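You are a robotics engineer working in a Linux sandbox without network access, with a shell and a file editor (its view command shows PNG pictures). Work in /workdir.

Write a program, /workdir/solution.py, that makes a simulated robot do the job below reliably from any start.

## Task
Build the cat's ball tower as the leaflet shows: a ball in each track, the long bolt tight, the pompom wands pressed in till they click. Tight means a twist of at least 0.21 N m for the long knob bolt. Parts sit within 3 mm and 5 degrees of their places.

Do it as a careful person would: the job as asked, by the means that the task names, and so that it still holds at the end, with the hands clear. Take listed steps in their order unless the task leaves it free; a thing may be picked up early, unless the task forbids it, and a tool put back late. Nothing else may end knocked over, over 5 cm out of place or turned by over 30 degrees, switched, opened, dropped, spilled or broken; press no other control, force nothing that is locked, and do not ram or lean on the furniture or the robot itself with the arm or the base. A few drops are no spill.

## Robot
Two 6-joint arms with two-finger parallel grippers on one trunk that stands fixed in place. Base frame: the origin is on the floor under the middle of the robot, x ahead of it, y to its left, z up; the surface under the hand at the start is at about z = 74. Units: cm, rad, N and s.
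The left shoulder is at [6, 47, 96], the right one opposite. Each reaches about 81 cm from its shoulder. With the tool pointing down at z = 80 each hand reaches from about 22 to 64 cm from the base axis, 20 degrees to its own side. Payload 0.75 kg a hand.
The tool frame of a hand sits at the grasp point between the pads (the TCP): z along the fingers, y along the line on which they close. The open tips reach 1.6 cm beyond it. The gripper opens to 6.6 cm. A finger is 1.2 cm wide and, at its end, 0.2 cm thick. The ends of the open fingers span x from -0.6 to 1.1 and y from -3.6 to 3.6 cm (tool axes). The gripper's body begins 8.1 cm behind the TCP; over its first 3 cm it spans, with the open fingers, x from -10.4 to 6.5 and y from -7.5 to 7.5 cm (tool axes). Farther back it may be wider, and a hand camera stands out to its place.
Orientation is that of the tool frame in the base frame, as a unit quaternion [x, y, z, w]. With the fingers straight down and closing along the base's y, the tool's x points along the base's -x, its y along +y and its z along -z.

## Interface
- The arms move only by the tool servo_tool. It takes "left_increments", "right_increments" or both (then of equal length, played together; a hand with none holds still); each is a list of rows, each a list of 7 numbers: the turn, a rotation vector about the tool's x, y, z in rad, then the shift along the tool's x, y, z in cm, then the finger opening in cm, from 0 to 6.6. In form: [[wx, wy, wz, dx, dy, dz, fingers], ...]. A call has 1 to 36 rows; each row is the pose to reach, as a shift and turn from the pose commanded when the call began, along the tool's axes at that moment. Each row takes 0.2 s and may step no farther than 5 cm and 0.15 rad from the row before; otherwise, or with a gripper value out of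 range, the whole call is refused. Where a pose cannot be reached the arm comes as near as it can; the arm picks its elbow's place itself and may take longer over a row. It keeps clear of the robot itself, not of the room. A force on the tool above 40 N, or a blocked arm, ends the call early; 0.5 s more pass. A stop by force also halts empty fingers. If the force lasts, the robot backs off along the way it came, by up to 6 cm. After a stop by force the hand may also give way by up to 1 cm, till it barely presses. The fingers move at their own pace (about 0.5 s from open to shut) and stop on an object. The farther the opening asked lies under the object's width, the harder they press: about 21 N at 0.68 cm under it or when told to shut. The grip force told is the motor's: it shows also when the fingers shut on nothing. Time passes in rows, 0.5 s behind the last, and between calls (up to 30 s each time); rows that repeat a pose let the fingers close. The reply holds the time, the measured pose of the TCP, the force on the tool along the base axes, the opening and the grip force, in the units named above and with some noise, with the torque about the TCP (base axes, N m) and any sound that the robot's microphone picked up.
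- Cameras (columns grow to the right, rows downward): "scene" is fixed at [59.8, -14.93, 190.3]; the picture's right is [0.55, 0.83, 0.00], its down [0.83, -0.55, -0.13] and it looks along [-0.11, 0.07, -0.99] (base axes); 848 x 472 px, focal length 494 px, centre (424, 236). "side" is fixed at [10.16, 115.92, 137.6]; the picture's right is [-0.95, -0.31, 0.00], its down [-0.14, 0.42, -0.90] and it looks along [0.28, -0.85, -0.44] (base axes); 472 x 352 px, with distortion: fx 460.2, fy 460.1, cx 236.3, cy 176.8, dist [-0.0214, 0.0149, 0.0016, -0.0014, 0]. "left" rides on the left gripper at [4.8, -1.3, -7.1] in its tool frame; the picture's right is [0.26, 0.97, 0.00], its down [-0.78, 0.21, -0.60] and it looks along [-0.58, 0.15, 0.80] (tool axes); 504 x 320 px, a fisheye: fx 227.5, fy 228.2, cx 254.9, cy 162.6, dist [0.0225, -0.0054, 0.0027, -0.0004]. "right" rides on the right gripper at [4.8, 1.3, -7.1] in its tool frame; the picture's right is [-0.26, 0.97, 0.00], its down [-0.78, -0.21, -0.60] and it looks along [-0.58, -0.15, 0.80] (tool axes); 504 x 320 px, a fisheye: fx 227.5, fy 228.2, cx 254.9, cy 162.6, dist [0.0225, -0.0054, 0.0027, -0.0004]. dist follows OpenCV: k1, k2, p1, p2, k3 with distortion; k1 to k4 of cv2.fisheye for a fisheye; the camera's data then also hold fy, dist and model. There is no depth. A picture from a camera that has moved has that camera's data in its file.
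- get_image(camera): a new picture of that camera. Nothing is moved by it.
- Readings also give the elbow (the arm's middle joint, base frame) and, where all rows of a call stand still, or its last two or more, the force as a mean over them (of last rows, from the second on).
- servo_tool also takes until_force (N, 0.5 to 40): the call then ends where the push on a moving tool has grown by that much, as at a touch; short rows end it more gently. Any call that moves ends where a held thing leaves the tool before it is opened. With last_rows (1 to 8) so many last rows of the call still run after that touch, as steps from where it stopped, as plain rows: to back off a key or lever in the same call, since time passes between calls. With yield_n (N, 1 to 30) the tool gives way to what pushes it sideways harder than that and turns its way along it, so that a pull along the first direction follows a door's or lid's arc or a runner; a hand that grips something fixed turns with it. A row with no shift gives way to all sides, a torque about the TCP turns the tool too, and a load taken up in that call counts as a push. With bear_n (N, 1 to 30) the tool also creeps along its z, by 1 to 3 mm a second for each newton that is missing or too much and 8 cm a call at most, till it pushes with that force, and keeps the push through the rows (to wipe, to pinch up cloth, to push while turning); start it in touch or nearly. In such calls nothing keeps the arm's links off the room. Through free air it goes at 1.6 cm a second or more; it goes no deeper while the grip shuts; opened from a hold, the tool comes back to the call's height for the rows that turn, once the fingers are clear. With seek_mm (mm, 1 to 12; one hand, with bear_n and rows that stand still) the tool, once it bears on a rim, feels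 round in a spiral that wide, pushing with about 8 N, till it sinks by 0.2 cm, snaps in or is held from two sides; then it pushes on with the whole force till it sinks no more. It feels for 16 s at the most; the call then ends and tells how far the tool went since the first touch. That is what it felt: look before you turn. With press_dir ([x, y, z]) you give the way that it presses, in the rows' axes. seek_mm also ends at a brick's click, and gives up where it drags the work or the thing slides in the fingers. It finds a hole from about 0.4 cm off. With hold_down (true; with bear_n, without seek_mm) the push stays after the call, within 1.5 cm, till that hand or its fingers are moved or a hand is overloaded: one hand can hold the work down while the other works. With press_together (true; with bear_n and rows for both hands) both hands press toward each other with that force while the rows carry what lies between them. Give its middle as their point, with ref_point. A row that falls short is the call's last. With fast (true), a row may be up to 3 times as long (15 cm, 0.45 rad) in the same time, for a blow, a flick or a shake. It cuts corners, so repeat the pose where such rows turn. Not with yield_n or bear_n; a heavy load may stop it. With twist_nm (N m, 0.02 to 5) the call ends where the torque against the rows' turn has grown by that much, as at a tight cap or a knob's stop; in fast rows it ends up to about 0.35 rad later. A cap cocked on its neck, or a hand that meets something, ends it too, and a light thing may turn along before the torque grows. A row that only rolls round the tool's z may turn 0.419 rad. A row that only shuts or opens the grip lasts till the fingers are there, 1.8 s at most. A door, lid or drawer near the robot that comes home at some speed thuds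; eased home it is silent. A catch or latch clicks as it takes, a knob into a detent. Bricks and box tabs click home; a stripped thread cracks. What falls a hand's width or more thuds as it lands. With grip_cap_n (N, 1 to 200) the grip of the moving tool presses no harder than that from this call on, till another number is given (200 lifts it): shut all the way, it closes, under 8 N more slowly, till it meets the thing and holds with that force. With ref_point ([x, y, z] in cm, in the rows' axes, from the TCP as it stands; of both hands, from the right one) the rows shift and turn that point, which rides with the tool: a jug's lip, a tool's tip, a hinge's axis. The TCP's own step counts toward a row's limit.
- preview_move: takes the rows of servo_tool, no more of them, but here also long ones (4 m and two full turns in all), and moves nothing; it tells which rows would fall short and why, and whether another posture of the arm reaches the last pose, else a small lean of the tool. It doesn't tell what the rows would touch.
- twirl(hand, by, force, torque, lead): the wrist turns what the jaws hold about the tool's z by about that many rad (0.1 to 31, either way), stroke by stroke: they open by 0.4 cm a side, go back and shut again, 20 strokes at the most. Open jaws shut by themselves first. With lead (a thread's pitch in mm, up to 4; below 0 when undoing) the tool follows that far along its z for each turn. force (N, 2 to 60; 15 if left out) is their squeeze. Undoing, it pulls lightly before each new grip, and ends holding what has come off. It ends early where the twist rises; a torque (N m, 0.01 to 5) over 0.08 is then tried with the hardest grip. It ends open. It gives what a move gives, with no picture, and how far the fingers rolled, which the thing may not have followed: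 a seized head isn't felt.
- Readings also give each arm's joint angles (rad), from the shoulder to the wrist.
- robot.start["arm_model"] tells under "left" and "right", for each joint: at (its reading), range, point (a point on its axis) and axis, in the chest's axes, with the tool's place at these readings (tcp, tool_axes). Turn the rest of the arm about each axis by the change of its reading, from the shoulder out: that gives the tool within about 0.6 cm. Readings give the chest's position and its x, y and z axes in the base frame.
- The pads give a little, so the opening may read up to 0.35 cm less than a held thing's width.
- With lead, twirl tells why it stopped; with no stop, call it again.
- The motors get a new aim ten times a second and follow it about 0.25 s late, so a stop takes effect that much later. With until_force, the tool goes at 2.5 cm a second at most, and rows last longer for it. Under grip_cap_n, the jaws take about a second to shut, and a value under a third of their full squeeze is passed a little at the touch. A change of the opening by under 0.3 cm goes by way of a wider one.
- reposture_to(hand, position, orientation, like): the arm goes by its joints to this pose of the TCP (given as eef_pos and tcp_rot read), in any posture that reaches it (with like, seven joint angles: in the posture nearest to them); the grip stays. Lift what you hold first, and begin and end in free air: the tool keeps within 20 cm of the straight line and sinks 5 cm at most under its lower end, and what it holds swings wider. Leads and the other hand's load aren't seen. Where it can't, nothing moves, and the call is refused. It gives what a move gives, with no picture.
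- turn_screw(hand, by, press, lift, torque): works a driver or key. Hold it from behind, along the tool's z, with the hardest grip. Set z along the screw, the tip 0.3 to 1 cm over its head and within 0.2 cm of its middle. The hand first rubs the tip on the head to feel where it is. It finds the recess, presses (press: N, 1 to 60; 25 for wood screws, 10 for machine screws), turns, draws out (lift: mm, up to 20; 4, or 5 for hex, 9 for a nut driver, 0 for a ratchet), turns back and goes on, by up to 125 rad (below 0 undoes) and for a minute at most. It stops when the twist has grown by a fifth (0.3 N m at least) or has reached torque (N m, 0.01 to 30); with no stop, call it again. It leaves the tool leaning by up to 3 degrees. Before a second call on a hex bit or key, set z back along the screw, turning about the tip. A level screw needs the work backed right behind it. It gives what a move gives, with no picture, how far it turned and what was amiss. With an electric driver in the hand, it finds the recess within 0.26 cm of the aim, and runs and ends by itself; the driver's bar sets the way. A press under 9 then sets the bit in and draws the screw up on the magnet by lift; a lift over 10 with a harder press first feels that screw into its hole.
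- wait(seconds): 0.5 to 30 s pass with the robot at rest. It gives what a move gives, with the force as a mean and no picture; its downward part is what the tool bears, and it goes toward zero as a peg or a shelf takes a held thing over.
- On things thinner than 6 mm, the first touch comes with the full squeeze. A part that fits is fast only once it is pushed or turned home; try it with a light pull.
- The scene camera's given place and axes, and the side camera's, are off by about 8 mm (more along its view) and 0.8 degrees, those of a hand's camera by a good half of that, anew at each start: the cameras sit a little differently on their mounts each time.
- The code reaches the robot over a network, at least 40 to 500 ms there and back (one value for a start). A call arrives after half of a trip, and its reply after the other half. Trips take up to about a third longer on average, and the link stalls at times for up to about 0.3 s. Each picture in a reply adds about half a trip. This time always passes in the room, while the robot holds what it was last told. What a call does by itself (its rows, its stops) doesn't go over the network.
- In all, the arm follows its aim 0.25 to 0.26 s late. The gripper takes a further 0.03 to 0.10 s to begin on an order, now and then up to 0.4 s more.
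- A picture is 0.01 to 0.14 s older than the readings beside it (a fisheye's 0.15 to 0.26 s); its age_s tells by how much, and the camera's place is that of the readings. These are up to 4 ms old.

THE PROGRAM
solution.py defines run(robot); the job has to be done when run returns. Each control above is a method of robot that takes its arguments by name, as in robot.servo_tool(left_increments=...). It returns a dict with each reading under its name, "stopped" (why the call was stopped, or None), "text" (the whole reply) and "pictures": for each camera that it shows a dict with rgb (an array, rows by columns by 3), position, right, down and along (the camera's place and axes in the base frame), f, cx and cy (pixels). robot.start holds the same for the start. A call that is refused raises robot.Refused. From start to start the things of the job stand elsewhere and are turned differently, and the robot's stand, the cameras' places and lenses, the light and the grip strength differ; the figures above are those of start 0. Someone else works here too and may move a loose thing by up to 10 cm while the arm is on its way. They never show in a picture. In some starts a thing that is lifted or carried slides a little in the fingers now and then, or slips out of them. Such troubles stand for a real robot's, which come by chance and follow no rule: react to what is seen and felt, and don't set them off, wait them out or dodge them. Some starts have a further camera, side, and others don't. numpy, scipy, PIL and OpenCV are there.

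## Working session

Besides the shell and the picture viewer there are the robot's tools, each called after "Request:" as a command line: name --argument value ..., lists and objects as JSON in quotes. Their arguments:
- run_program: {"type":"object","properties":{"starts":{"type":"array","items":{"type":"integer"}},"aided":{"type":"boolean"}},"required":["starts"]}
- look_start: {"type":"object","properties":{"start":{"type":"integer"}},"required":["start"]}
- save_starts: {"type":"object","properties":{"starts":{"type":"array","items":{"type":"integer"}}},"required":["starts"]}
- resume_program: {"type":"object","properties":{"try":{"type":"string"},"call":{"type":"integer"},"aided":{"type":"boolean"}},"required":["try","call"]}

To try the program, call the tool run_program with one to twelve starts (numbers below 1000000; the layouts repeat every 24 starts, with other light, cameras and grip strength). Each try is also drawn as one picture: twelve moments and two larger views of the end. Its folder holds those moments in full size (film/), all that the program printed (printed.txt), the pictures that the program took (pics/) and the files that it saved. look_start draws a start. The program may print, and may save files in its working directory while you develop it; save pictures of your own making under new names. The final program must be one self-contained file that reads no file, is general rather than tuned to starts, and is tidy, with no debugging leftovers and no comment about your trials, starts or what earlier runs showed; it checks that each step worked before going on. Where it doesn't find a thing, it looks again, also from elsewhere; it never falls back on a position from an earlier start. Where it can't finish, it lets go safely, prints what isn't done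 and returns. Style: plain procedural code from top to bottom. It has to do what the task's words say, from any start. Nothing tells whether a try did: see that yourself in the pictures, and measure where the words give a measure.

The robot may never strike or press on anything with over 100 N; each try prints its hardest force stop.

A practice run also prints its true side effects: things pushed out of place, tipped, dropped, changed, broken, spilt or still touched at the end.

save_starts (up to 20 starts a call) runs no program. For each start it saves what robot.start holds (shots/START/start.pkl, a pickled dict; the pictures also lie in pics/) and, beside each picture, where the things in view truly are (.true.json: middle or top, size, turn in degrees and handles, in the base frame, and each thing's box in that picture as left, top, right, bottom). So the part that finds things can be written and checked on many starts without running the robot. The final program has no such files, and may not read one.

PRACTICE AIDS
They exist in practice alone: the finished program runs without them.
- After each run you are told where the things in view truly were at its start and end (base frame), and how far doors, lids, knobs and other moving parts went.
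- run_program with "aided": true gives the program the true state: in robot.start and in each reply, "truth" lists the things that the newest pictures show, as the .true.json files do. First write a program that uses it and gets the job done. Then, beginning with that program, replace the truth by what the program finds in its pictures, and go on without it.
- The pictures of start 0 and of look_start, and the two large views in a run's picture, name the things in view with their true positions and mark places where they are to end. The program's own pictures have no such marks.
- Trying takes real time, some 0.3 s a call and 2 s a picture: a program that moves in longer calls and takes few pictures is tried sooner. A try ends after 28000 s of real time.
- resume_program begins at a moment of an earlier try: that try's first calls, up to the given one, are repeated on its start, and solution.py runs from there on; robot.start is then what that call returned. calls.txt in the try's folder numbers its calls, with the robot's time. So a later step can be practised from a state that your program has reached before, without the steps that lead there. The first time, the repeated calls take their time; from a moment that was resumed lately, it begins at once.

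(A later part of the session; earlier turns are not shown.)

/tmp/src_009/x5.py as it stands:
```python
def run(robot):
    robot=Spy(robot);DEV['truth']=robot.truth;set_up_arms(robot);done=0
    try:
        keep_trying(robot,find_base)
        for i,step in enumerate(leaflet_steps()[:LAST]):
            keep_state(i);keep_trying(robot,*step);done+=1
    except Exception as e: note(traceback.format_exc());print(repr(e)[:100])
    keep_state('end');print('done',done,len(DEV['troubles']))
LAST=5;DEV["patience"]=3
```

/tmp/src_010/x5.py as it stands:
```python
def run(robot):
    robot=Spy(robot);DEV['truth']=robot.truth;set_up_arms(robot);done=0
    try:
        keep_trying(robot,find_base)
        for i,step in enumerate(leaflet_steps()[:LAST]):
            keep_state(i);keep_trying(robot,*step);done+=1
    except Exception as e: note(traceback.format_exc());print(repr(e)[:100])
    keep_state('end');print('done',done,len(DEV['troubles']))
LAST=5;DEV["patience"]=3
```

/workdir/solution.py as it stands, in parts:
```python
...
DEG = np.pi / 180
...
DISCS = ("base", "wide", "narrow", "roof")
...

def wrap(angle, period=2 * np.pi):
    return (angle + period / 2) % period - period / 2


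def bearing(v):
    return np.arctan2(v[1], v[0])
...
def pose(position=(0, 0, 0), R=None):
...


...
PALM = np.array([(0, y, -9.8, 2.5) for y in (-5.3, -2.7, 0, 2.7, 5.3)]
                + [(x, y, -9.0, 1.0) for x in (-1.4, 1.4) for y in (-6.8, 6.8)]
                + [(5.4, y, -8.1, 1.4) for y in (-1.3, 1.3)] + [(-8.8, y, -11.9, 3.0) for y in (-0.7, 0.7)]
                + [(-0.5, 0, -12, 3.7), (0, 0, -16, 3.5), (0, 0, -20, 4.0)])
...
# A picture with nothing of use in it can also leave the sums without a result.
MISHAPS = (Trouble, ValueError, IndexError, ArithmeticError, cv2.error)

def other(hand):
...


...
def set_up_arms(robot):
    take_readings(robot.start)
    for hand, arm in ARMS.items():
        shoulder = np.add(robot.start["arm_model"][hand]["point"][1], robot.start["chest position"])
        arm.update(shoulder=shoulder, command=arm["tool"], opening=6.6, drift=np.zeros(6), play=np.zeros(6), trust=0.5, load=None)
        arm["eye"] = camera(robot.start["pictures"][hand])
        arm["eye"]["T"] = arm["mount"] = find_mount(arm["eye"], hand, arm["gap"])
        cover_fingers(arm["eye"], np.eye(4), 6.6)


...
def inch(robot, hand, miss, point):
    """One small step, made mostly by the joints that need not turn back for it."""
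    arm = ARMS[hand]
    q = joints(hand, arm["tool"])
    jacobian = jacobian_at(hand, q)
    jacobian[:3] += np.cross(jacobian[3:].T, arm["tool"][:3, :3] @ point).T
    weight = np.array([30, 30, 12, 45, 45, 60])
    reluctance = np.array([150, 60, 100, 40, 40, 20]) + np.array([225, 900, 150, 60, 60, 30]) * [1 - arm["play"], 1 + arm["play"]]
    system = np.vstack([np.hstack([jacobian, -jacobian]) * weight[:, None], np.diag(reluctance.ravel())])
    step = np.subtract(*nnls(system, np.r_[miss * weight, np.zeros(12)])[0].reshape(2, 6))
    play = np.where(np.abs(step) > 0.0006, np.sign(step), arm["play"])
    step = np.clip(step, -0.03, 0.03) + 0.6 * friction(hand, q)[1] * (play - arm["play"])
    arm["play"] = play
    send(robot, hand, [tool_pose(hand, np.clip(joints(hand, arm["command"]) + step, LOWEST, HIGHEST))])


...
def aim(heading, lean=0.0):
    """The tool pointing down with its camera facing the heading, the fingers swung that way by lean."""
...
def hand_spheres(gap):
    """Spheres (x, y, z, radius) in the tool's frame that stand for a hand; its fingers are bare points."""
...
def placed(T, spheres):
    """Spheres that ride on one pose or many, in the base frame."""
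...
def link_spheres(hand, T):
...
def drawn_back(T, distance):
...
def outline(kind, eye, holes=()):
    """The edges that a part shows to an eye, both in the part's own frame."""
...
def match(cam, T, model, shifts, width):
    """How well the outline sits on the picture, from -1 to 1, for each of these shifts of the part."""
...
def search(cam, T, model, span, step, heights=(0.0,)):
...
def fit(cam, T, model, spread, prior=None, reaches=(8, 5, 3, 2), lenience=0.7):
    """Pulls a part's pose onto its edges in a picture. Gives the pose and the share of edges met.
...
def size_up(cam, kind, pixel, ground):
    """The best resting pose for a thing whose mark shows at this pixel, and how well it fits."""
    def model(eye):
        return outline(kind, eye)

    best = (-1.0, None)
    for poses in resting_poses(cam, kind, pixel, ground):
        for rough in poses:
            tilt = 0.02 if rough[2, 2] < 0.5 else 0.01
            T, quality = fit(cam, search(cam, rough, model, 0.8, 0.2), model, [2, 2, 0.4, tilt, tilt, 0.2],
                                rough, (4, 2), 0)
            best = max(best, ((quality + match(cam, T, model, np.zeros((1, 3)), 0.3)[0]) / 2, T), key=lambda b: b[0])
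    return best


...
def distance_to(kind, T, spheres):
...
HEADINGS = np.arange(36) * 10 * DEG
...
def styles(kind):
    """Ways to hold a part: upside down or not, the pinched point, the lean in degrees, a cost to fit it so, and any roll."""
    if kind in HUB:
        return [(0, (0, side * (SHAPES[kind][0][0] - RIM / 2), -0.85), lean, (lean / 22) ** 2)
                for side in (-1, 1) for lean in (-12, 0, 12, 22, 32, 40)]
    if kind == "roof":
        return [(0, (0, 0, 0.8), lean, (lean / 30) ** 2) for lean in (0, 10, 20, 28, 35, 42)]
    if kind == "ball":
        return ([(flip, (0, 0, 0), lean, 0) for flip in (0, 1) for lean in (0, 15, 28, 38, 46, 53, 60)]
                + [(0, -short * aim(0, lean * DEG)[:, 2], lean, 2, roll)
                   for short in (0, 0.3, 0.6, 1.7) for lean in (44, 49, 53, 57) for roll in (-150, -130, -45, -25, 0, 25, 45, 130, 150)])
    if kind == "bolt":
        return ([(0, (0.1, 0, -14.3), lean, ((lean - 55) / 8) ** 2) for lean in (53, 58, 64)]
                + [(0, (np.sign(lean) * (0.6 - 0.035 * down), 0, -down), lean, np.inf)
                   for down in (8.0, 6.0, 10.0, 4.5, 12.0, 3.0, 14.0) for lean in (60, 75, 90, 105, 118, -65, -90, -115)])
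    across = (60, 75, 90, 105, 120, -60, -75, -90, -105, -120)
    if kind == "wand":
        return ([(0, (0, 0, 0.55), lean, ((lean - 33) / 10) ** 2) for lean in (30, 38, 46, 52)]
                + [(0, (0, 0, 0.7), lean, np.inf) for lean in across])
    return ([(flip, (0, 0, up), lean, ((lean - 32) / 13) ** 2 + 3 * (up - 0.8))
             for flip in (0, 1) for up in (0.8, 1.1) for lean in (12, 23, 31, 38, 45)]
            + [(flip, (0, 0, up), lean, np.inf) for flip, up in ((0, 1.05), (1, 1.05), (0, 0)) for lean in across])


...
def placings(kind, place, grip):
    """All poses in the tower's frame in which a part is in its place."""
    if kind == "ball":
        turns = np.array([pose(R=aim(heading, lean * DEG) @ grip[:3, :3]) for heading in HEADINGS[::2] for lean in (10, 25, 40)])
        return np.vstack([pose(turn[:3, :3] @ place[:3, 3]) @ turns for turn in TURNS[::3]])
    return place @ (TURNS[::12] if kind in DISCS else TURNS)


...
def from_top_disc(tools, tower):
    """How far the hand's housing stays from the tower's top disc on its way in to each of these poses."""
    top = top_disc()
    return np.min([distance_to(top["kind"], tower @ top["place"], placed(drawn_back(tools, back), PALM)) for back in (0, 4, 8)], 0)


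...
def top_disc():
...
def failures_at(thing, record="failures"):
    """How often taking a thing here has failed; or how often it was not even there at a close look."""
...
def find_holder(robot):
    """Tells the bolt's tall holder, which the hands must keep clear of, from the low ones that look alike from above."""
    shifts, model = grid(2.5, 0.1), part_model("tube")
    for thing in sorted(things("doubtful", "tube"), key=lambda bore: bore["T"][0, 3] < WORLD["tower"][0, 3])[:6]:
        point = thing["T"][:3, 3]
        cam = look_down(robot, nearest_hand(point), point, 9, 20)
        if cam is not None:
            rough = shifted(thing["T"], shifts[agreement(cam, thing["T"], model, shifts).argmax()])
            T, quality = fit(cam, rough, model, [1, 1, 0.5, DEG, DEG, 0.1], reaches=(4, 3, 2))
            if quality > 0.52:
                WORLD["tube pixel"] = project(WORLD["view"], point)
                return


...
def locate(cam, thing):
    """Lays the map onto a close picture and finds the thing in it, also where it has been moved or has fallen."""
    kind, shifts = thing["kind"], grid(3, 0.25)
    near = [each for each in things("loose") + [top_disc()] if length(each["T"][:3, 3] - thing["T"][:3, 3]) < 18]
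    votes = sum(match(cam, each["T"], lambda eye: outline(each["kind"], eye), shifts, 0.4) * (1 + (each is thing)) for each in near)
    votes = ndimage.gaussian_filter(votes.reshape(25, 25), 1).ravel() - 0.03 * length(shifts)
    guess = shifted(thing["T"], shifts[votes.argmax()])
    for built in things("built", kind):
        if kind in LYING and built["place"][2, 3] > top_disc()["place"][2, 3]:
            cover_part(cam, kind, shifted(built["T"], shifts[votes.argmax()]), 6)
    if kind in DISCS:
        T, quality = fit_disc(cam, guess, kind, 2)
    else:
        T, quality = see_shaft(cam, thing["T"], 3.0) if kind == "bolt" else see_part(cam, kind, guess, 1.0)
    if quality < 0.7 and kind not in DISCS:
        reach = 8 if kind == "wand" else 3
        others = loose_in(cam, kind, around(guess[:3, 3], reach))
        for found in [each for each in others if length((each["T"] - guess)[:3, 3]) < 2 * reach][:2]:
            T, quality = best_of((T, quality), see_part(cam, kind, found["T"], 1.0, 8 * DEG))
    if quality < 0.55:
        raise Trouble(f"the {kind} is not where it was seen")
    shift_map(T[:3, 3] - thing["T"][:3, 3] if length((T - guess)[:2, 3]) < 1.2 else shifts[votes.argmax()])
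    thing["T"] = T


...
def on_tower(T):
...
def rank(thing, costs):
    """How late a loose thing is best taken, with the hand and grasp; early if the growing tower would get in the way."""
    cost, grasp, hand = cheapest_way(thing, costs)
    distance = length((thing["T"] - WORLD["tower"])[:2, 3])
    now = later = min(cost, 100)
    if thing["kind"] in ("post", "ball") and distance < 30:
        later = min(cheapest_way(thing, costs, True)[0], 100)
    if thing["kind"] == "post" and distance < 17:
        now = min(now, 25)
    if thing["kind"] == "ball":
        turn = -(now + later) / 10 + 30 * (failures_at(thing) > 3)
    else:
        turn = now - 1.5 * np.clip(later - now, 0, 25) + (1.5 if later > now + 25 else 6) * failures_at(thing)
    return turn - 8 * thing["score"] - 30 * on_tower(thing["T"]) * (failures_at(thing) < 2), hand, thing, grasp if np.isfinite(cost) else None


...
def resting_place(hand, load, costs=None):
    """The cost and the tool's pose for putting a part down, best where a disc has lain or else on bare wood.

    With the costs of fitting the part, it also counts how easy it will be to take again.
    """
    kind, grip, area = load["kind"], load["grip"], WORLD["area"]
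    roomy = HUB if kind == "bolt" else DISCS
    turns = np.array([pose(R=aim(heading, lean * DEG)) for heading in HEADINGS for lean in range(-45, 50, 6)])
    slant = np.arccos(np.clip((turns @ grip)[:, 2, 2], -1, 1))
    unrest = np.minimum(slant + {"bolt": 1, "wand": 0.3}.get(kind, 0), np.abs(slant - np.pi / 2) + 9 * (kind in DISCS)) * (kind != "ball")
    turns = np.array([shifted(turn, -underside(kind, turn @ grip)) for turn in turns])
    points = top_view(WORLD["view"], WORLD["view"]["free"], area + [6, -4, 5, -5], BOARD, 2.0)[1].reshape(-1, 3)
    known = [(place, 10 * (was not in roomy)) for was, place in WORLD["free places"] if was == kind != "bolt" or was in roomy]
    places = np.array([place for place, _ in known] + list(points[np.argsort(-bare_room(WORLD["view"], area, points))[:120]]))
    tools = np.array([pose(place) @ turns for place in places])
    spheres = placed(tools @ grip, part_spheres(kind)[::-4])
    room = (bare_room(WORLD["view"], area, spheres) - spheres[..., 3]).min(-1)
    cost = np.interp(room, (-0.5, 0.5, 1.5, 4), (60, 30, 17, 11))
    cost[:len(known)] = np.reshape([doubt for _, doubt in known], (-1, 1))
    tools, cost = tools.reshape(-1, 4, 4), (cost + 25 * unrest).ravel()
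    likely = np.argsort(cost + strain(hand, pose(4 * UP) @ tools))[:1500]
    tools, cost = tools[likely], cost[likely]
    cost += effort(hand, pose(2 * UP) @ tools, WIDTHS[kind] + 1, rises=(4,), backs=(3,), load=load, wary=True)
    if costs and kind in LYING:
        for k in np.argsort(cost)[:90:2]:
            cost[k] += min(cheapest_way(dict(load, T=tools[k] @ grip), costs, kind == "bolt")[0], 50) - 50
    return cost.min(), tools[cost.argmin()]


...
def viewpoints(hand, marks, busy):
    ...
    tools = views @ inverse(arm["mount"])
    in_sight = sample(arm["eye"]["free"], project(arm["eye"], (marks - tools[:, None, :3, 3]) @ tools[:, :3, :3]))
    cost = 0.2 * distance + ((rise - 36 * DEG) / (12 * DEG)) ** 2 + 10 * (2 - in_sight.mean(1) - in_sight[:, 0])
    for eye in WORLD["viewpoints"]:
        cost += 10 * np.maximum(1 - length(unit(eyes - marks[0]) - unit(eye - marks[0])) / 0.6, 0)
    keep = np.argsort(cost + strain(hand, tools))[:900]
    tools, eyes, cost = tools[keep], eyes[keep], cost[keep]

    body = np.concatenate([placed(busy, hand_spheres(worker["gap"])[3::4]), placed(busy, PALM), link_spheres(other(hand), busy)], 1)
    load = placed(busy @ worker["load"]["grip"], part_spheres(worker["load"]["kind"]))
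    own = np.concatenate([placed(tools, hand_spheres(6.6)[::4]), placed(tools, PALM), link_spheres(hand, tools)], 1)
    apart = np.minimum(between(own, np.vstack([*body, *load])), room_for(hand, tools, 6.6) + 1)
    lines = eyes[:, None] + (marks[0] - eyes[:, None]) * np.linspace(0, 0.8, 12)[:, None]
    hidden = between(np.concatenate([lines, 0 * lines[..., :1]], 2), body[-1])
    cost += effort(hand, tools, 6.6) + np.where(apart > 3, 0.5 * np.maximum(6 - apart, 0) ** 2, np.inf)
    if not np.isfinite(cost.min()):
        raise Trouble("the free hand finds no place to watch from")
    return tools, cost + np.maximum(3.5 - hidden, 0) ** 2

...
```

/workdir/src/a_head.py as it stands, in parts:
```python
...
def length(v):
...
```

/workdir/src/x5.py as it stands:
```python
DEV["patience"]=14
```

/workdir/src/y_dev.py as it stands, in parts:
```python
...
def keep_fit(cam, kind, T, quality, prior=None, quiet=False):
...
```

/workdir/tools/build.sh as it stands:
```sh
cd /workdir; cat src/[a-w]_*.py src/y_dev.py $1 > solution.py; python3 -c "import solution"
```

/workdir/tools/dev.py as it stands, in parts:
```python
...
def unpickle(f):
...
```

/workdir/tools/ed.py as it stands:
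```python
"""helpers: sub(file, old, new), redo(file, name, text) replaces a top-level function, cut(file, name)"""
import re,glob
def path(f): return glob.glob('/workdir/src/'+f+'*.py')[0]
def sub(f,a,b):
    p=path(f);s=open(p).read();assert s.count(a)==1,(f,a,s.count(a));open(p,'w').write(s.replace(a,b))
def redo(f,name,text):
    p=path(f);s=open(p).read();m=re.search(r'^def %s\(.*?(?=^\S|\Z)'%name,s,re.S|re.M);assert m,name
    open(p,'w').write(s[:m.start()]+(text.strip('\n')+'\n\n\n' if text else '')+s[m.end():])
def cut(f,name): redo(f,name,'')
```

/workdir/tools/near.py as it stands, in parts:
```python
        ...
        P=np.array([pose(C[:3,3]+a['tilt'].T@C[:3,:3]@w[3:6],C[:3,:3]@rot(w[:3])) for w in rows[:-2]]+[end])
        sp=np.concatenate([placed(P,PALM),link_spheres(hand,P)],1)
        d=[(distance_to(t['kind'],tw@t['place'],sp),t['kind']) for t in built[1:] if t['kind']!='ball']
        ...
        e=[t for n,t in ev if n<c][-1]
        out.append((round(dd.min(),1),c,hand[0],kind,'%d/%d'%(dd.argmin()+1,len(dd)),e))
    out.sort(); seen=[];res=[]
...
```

```bash
cd /workdir && cat > tools/t.py <<'EOF'
import sys; sys.path.insert(0,'tools')
from ed import *
cut('a','wrap')
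open('src/y_dev.py','a').write('''def wrap(angle, period=2 * np.pi):
    return (angle + period / 2) % period - period / 2


''')
sub('b','''        arm.update(shoulder=shoulder, command=arm["tool"], opening=6.6, drift=np.zeros(6), play=np.zeros(6), trust=0.5, load=None)
''','''        arm.update(shoulder=shoulder, command=arm["tool"], opening=6.6, load=None)
        arm.update(drift=np.zeros(6), play=np.zeros(6), trust=0.5)
''')
sub('b','''    reluctance = np.array([150, 60, 100, 40, 40, 20]) + np.array([225, 900, 150, 60, 60, 30]) * [1 - arm["play"], 1 + arm["play"]]
''','''    turning_back = np.array([1 - arm["play"], 1 + arm["play"]])
    reluctance = np.array([150, 60, 100, 40, 40, 20]) + np.array([225, 900, 150, 60, 60, 30]) * turning_back
''')
sub('e','''                   for short in (0, 0.3, 0.6, 1.7) for lean in (44, 49, 53, 57) for roll in (-150, -130, -45, -25, 0, 25, 45, 130, 150)])
''','''                   for short in (0, 0.3, 0.6, 1.7) for lean in (44, 49, 53, 57)
                   for roll in (-150, -130, -45, -25, 0, 25, 45, 130, 150)])
''')
sub('e','''        turns = np.array([pose(R=aim(heading, lean * DEG) @ grip[:3, :3]) for heading in HEADINGS[::2] for lean in (10, 25, 40)])
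''','''        turns = np.array([pose(R=aim(heading, lean * DEG) @ grip[:3, :3])
                          for heading in HEADINGS[::2] for lean in (10, 25, 40)])
''')
sub('e','''    top = top_disc()
    return np.min([distance_to(top["kind"], tower @ top["place"], placed(drawn_back(tools, back), PALM)) for back in (0, 4, 8)], 0)
''','''    top, housing = top_disc(), placed(np.array([drawn_back(tools, back) for back in (0, 4, 8)]), PALM)
    return distance_to(top["kind"], tower @ top["place"], housing).min(0)
''')
sub('g','''    votes = sum(match(cam, each["T"], lambda eye: outline(each["kind"], eye), shifts, 0.4) * (1 + (each is thing)) for each in near)
''','''    votes = sum(match(cam, each["T"], lambda eye: outline(each["kind"], eye), shifts, 0.4) * (1 + (each is thing))
                for each in near)
''')
sub('g','''    return turn - 8 * thing["score"] - 30 * on_tower(thing["T"]) * (failures_at(thing) < 2), hand, thing, grasp if np.isfinite(cost) else None
''','''    turn -= 8 * thing["score"] + 30 * on_tower(thing["T"]) * (failures_at(thing) < 2)
    return turn, hand, thing, grasp if np.isfinite(cost) else None
''')
sub('g','''    unrest = np.minimum(slant + {"bolt": 1, "wand": 0.3}.get(kind, 0), np.abs(slant - np.pi / 2) + 9 * (kind in DISCS)) * (kind != "ball")
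''','''    standing, lying = slant + {"bolt": 1, "wand": 0.3}.get(kind, 0), np.abs(slant - np.pi / 2) + 9 * (kind in DISCS)
    unrest = np.minimum(standing, lying) * (kind != "ball")
''')
sub('h','''    body = np.concatenate([placed(busy, hand_spheres(worker["gap"])[3::4]), placed(busy, PALM), link_spheres(other(hand), busy)], 1)
''','''    body = np.concatenate([placed(busy, hand_spheres(worker["gap"])[3::4]), placed(busy, PALM),
                           link_spheres(other(hand), busy)], 1)
''')
sub('d','''            T, quality = fit(cam, search(cam, rough, model, 0.8, 0.2), model, [2, 2, 0.4, tilt, tilt, 0.2],
                                rough, (4, 2), 0)
''','''            T, quality = fit(cam, search(cam, rough, model, 0.8, 0.2), model, [2, 2, 0.4, tilt, tilt, 0.2], rough, (4, 2), 0)
''')
sub('f','''            T, quality = fit(cam, rough, model, [1, 1, 0.5, DEG, DEG, 0.1], reaches=(4, 3, 2))
            keep_fit(cam, "tube", T, quality, thing["T"])  # dev
''','''            _, quality = fit(cam, rough, model, [1, 1, 0.5, DEG, DEG, 0.1], reaches=(4, 3, 2))
            keep_fit(cam, "tube", _, quality, thing["T"])  # dev
''')
sub('b','ValueError, IndexError,','ValueError, LookupError,')
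EOF
python3 tools/t.py; python3 tools/final.py; grep -n "DEV\|note\b\|Spy\|wrap" tools/fake.py | head; grep -n "#" solution.py | grep -v "# ---"
```

```text
unused local find_mount eye
unused local find_mount eye
undefined set()
2568 lines; longest 128 ; over 130: []
22:# Every thing is a stack of cylinders (radius, bottom, top) about its own z.
54:# By how much the bolt's twist grows once the knob bears, in N m a rad.
147:# Cross-sections of a finger: z, least x, greatest x, inner y, outer y.
151:# Spheres (x, y, z, radius) round the rest of the hand.
156:# An arm's tilt turns its tool's orientation as read into the one it really has; all poses here are the real ones.
165:# A picture with nothing of use in it can also leave the sums without a result.
539:# An outline is a list of edges (points, tangents, outward directions, cue, farthest search in cm).
886:# What stands out on each thing: its cue, its radius, its place on the thing's axis and how much it has to stand out.
1028:# A thing is a dict of kind, pose T and state: loose, held, built, fixed, or doubtful for a holder of unknown height.
1034:# Boxes (least and greatest corner) that the arms stay out of: the robot's own bench, and what adjoins the table's ends.
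1280:                    # The part may come to sit a little steeper in the fingers than planned, which costs reach.
1292:    # A wand's foot, or a post held by its middle, leaves no room for the other hand.
2002:# Poses named X, goal or place are in the tower's frame, whose origin is the middle of the base's top.
2003:# Each arm keeps the tower's pose as it follows from that arm's own readings.
2066:    # Blur makes a bright disc look larger, and so nearer, unless its edges are sought in linear light.
2103:        # So near the hole the tip cannot be told from it, and the bolt counts as not having slid.
2241:        # The part stands on top of its place, so what it seems to be off in height is an error along the line of sight.
2303:        # The pins have play, and the knob will drag the roof the other way.
```

```bash
cd /workdir && sed -e 's/sp=np.concatenate(\[placed(P,PALM),link_spheres(hand,P)\],1)/sp=np.concatenate([placed(P,hand_spheres(rep[hand+"_finger_gap"])),link_spheres(hand,P)],1)/' -e 's/^        out.append((round/        if e.startswith(("pick","set down")): out.append((round/' tools/near.py > tools/near3.py; OMP_NUM_THREADS=1 python3 tools/near3.py 020 3.0 > /tmp/n20.txt & OMP_NUM_THREADS=1 python3 tools/near3.py 019 3.0 > /tmp/n19.txt; wait; cat /tmp/n20.txt /tmp/n19.txt | tr '\n' ';' | tr -s ' '; echo; cat > tools/t.py <<'EOF'
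from dev import *
import re
num=lambda s:np.array(re.findall(r'-?\d+\.\d*',s),float)
R={'left':[],'right':[]};H=[]
for r in sorted(glob.glob('runs/0[12][90]_start1[2-6]?')):
    S=unpickle(r+'/states.pkl');log=open(r+'/log.txt').read().splitlines()
    st=None
    for i,l in enumerate(log):
        if 'STATE' in l:
            tag=l.split()[-1]; st=[s for s in S if str(s[2])==tag][0]; first=True
        if 'look' in l and 'scene' in l and 'fit tower' in log[i+1]: tw=num(log[i+1].split('[')[2])[:2]
        if '] pick' in l and st and first:
            first=False; hand=l.split()[4]; p=num(l.split('[')[2])[:2]
            j=next(k for k in range(i+1,i+9) if 'look' in log[k]); k=j+1
            while k+1<len(log) and '  fit' in log[k+1]: k+=1
            if '  fit' not in log[k]: continue
            seen=num(log[k].split('[')[2])[:2]
            if length(seen-p)<6 and length(p-tw)<26: R[hand].append([*(seen-p),*(seen-p-(st[3][hand]['tower'][:2,3]-tw))])
for h in R:
    a=np.array(R[h]);print(h,len(a),np.percentile(length(a[:,:2]),[50,90,97,100]),np.percentile(length(a[:,2:]),[50,90,97,100]))
EOF
python3 tools/t.py
```

```text
146; 2.3 588 r wide 5/5 pick ball right [ 30.6;147; 2.0 332 r wide 1/1 pick ball right [50.26; 2.4 141 r post 1/16 pick ball right [66.87;149;150; 2.4 555 r wide 1/1 pick ball right [ 35.1; 2.5 612 r narrow 4/4 pick bolt right [ 49.8;152;154;155; 1.1 344 r wide 4/5 pick ball right [56.3 ; 2.9 547 r wide 5/5 pick ball right [48.05;156;159; 1.8 328 r post 5/5 pick ball right [ 31.8;162; 2.1 543 r wide 5/5 pick ball right [ 33.5; 2.4 319 r wide 5/5 pick ball right [56.23;166; 1.9 304 r wide 5/5 pick ball right [ 36.6;167; 1.7 312 r wide 5/5 pick ball right [30.62; 2.4 601 r roof 13/16 pick bolt right [ 58.6; 2.8 628 r roof 12/20 pick bolt right [ 62.0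;120; 2.9 517 r roof 14/20 pick bolt right [ 66.5;121; 2.6 463 r wide 5/5 pick ball right [34.89;124; 1.2 314 r wide 4/5 pick ball right [ 41.2; 2.4 564 r narrow 5/6 pick bolt right [ 29.9;127;129; 1.9 336 r wide 4/5 pick ball right [45.42;133; -0.6 614 r roof 1/3 pick bolt left [64.51 ; 1.5 593 r narrow 18/18 pick bolt right [64.55;134;136; 2.5 217 r wide 4/5 pick post right [ 41.6; 2.5 543 r narrow 4/6 pick ball right [46.45;137;139; 2.3 216 r wide 5/5 pick post right [32.96;140;141; 2.1 687 r wide 1/1 pick bolt right [ 36.2; 2.5 172 r post 4/8 pick ball right [62.51;
left 39 [0.55 1.52 1.77 3.1 ] [0.77 2.15 3.2  3.22]
right 168 [0.7  1.69 2.59 4.23] [0.67 1.68 2.59 4.45]
```

```bash
cd /workdir && OMP_NUM_THREADS=1 python3 tools/fake.py 1 | tail -4; cp solution.py runs/tidy_021.py; sh tools/build.sh src/x5.py; cp solution.py runs/sol_021.py; rm -f log.txt *.pkl
```

```text
The tower is built.
1 sim 1160s pics 201 calls 535 cpu 149s
```

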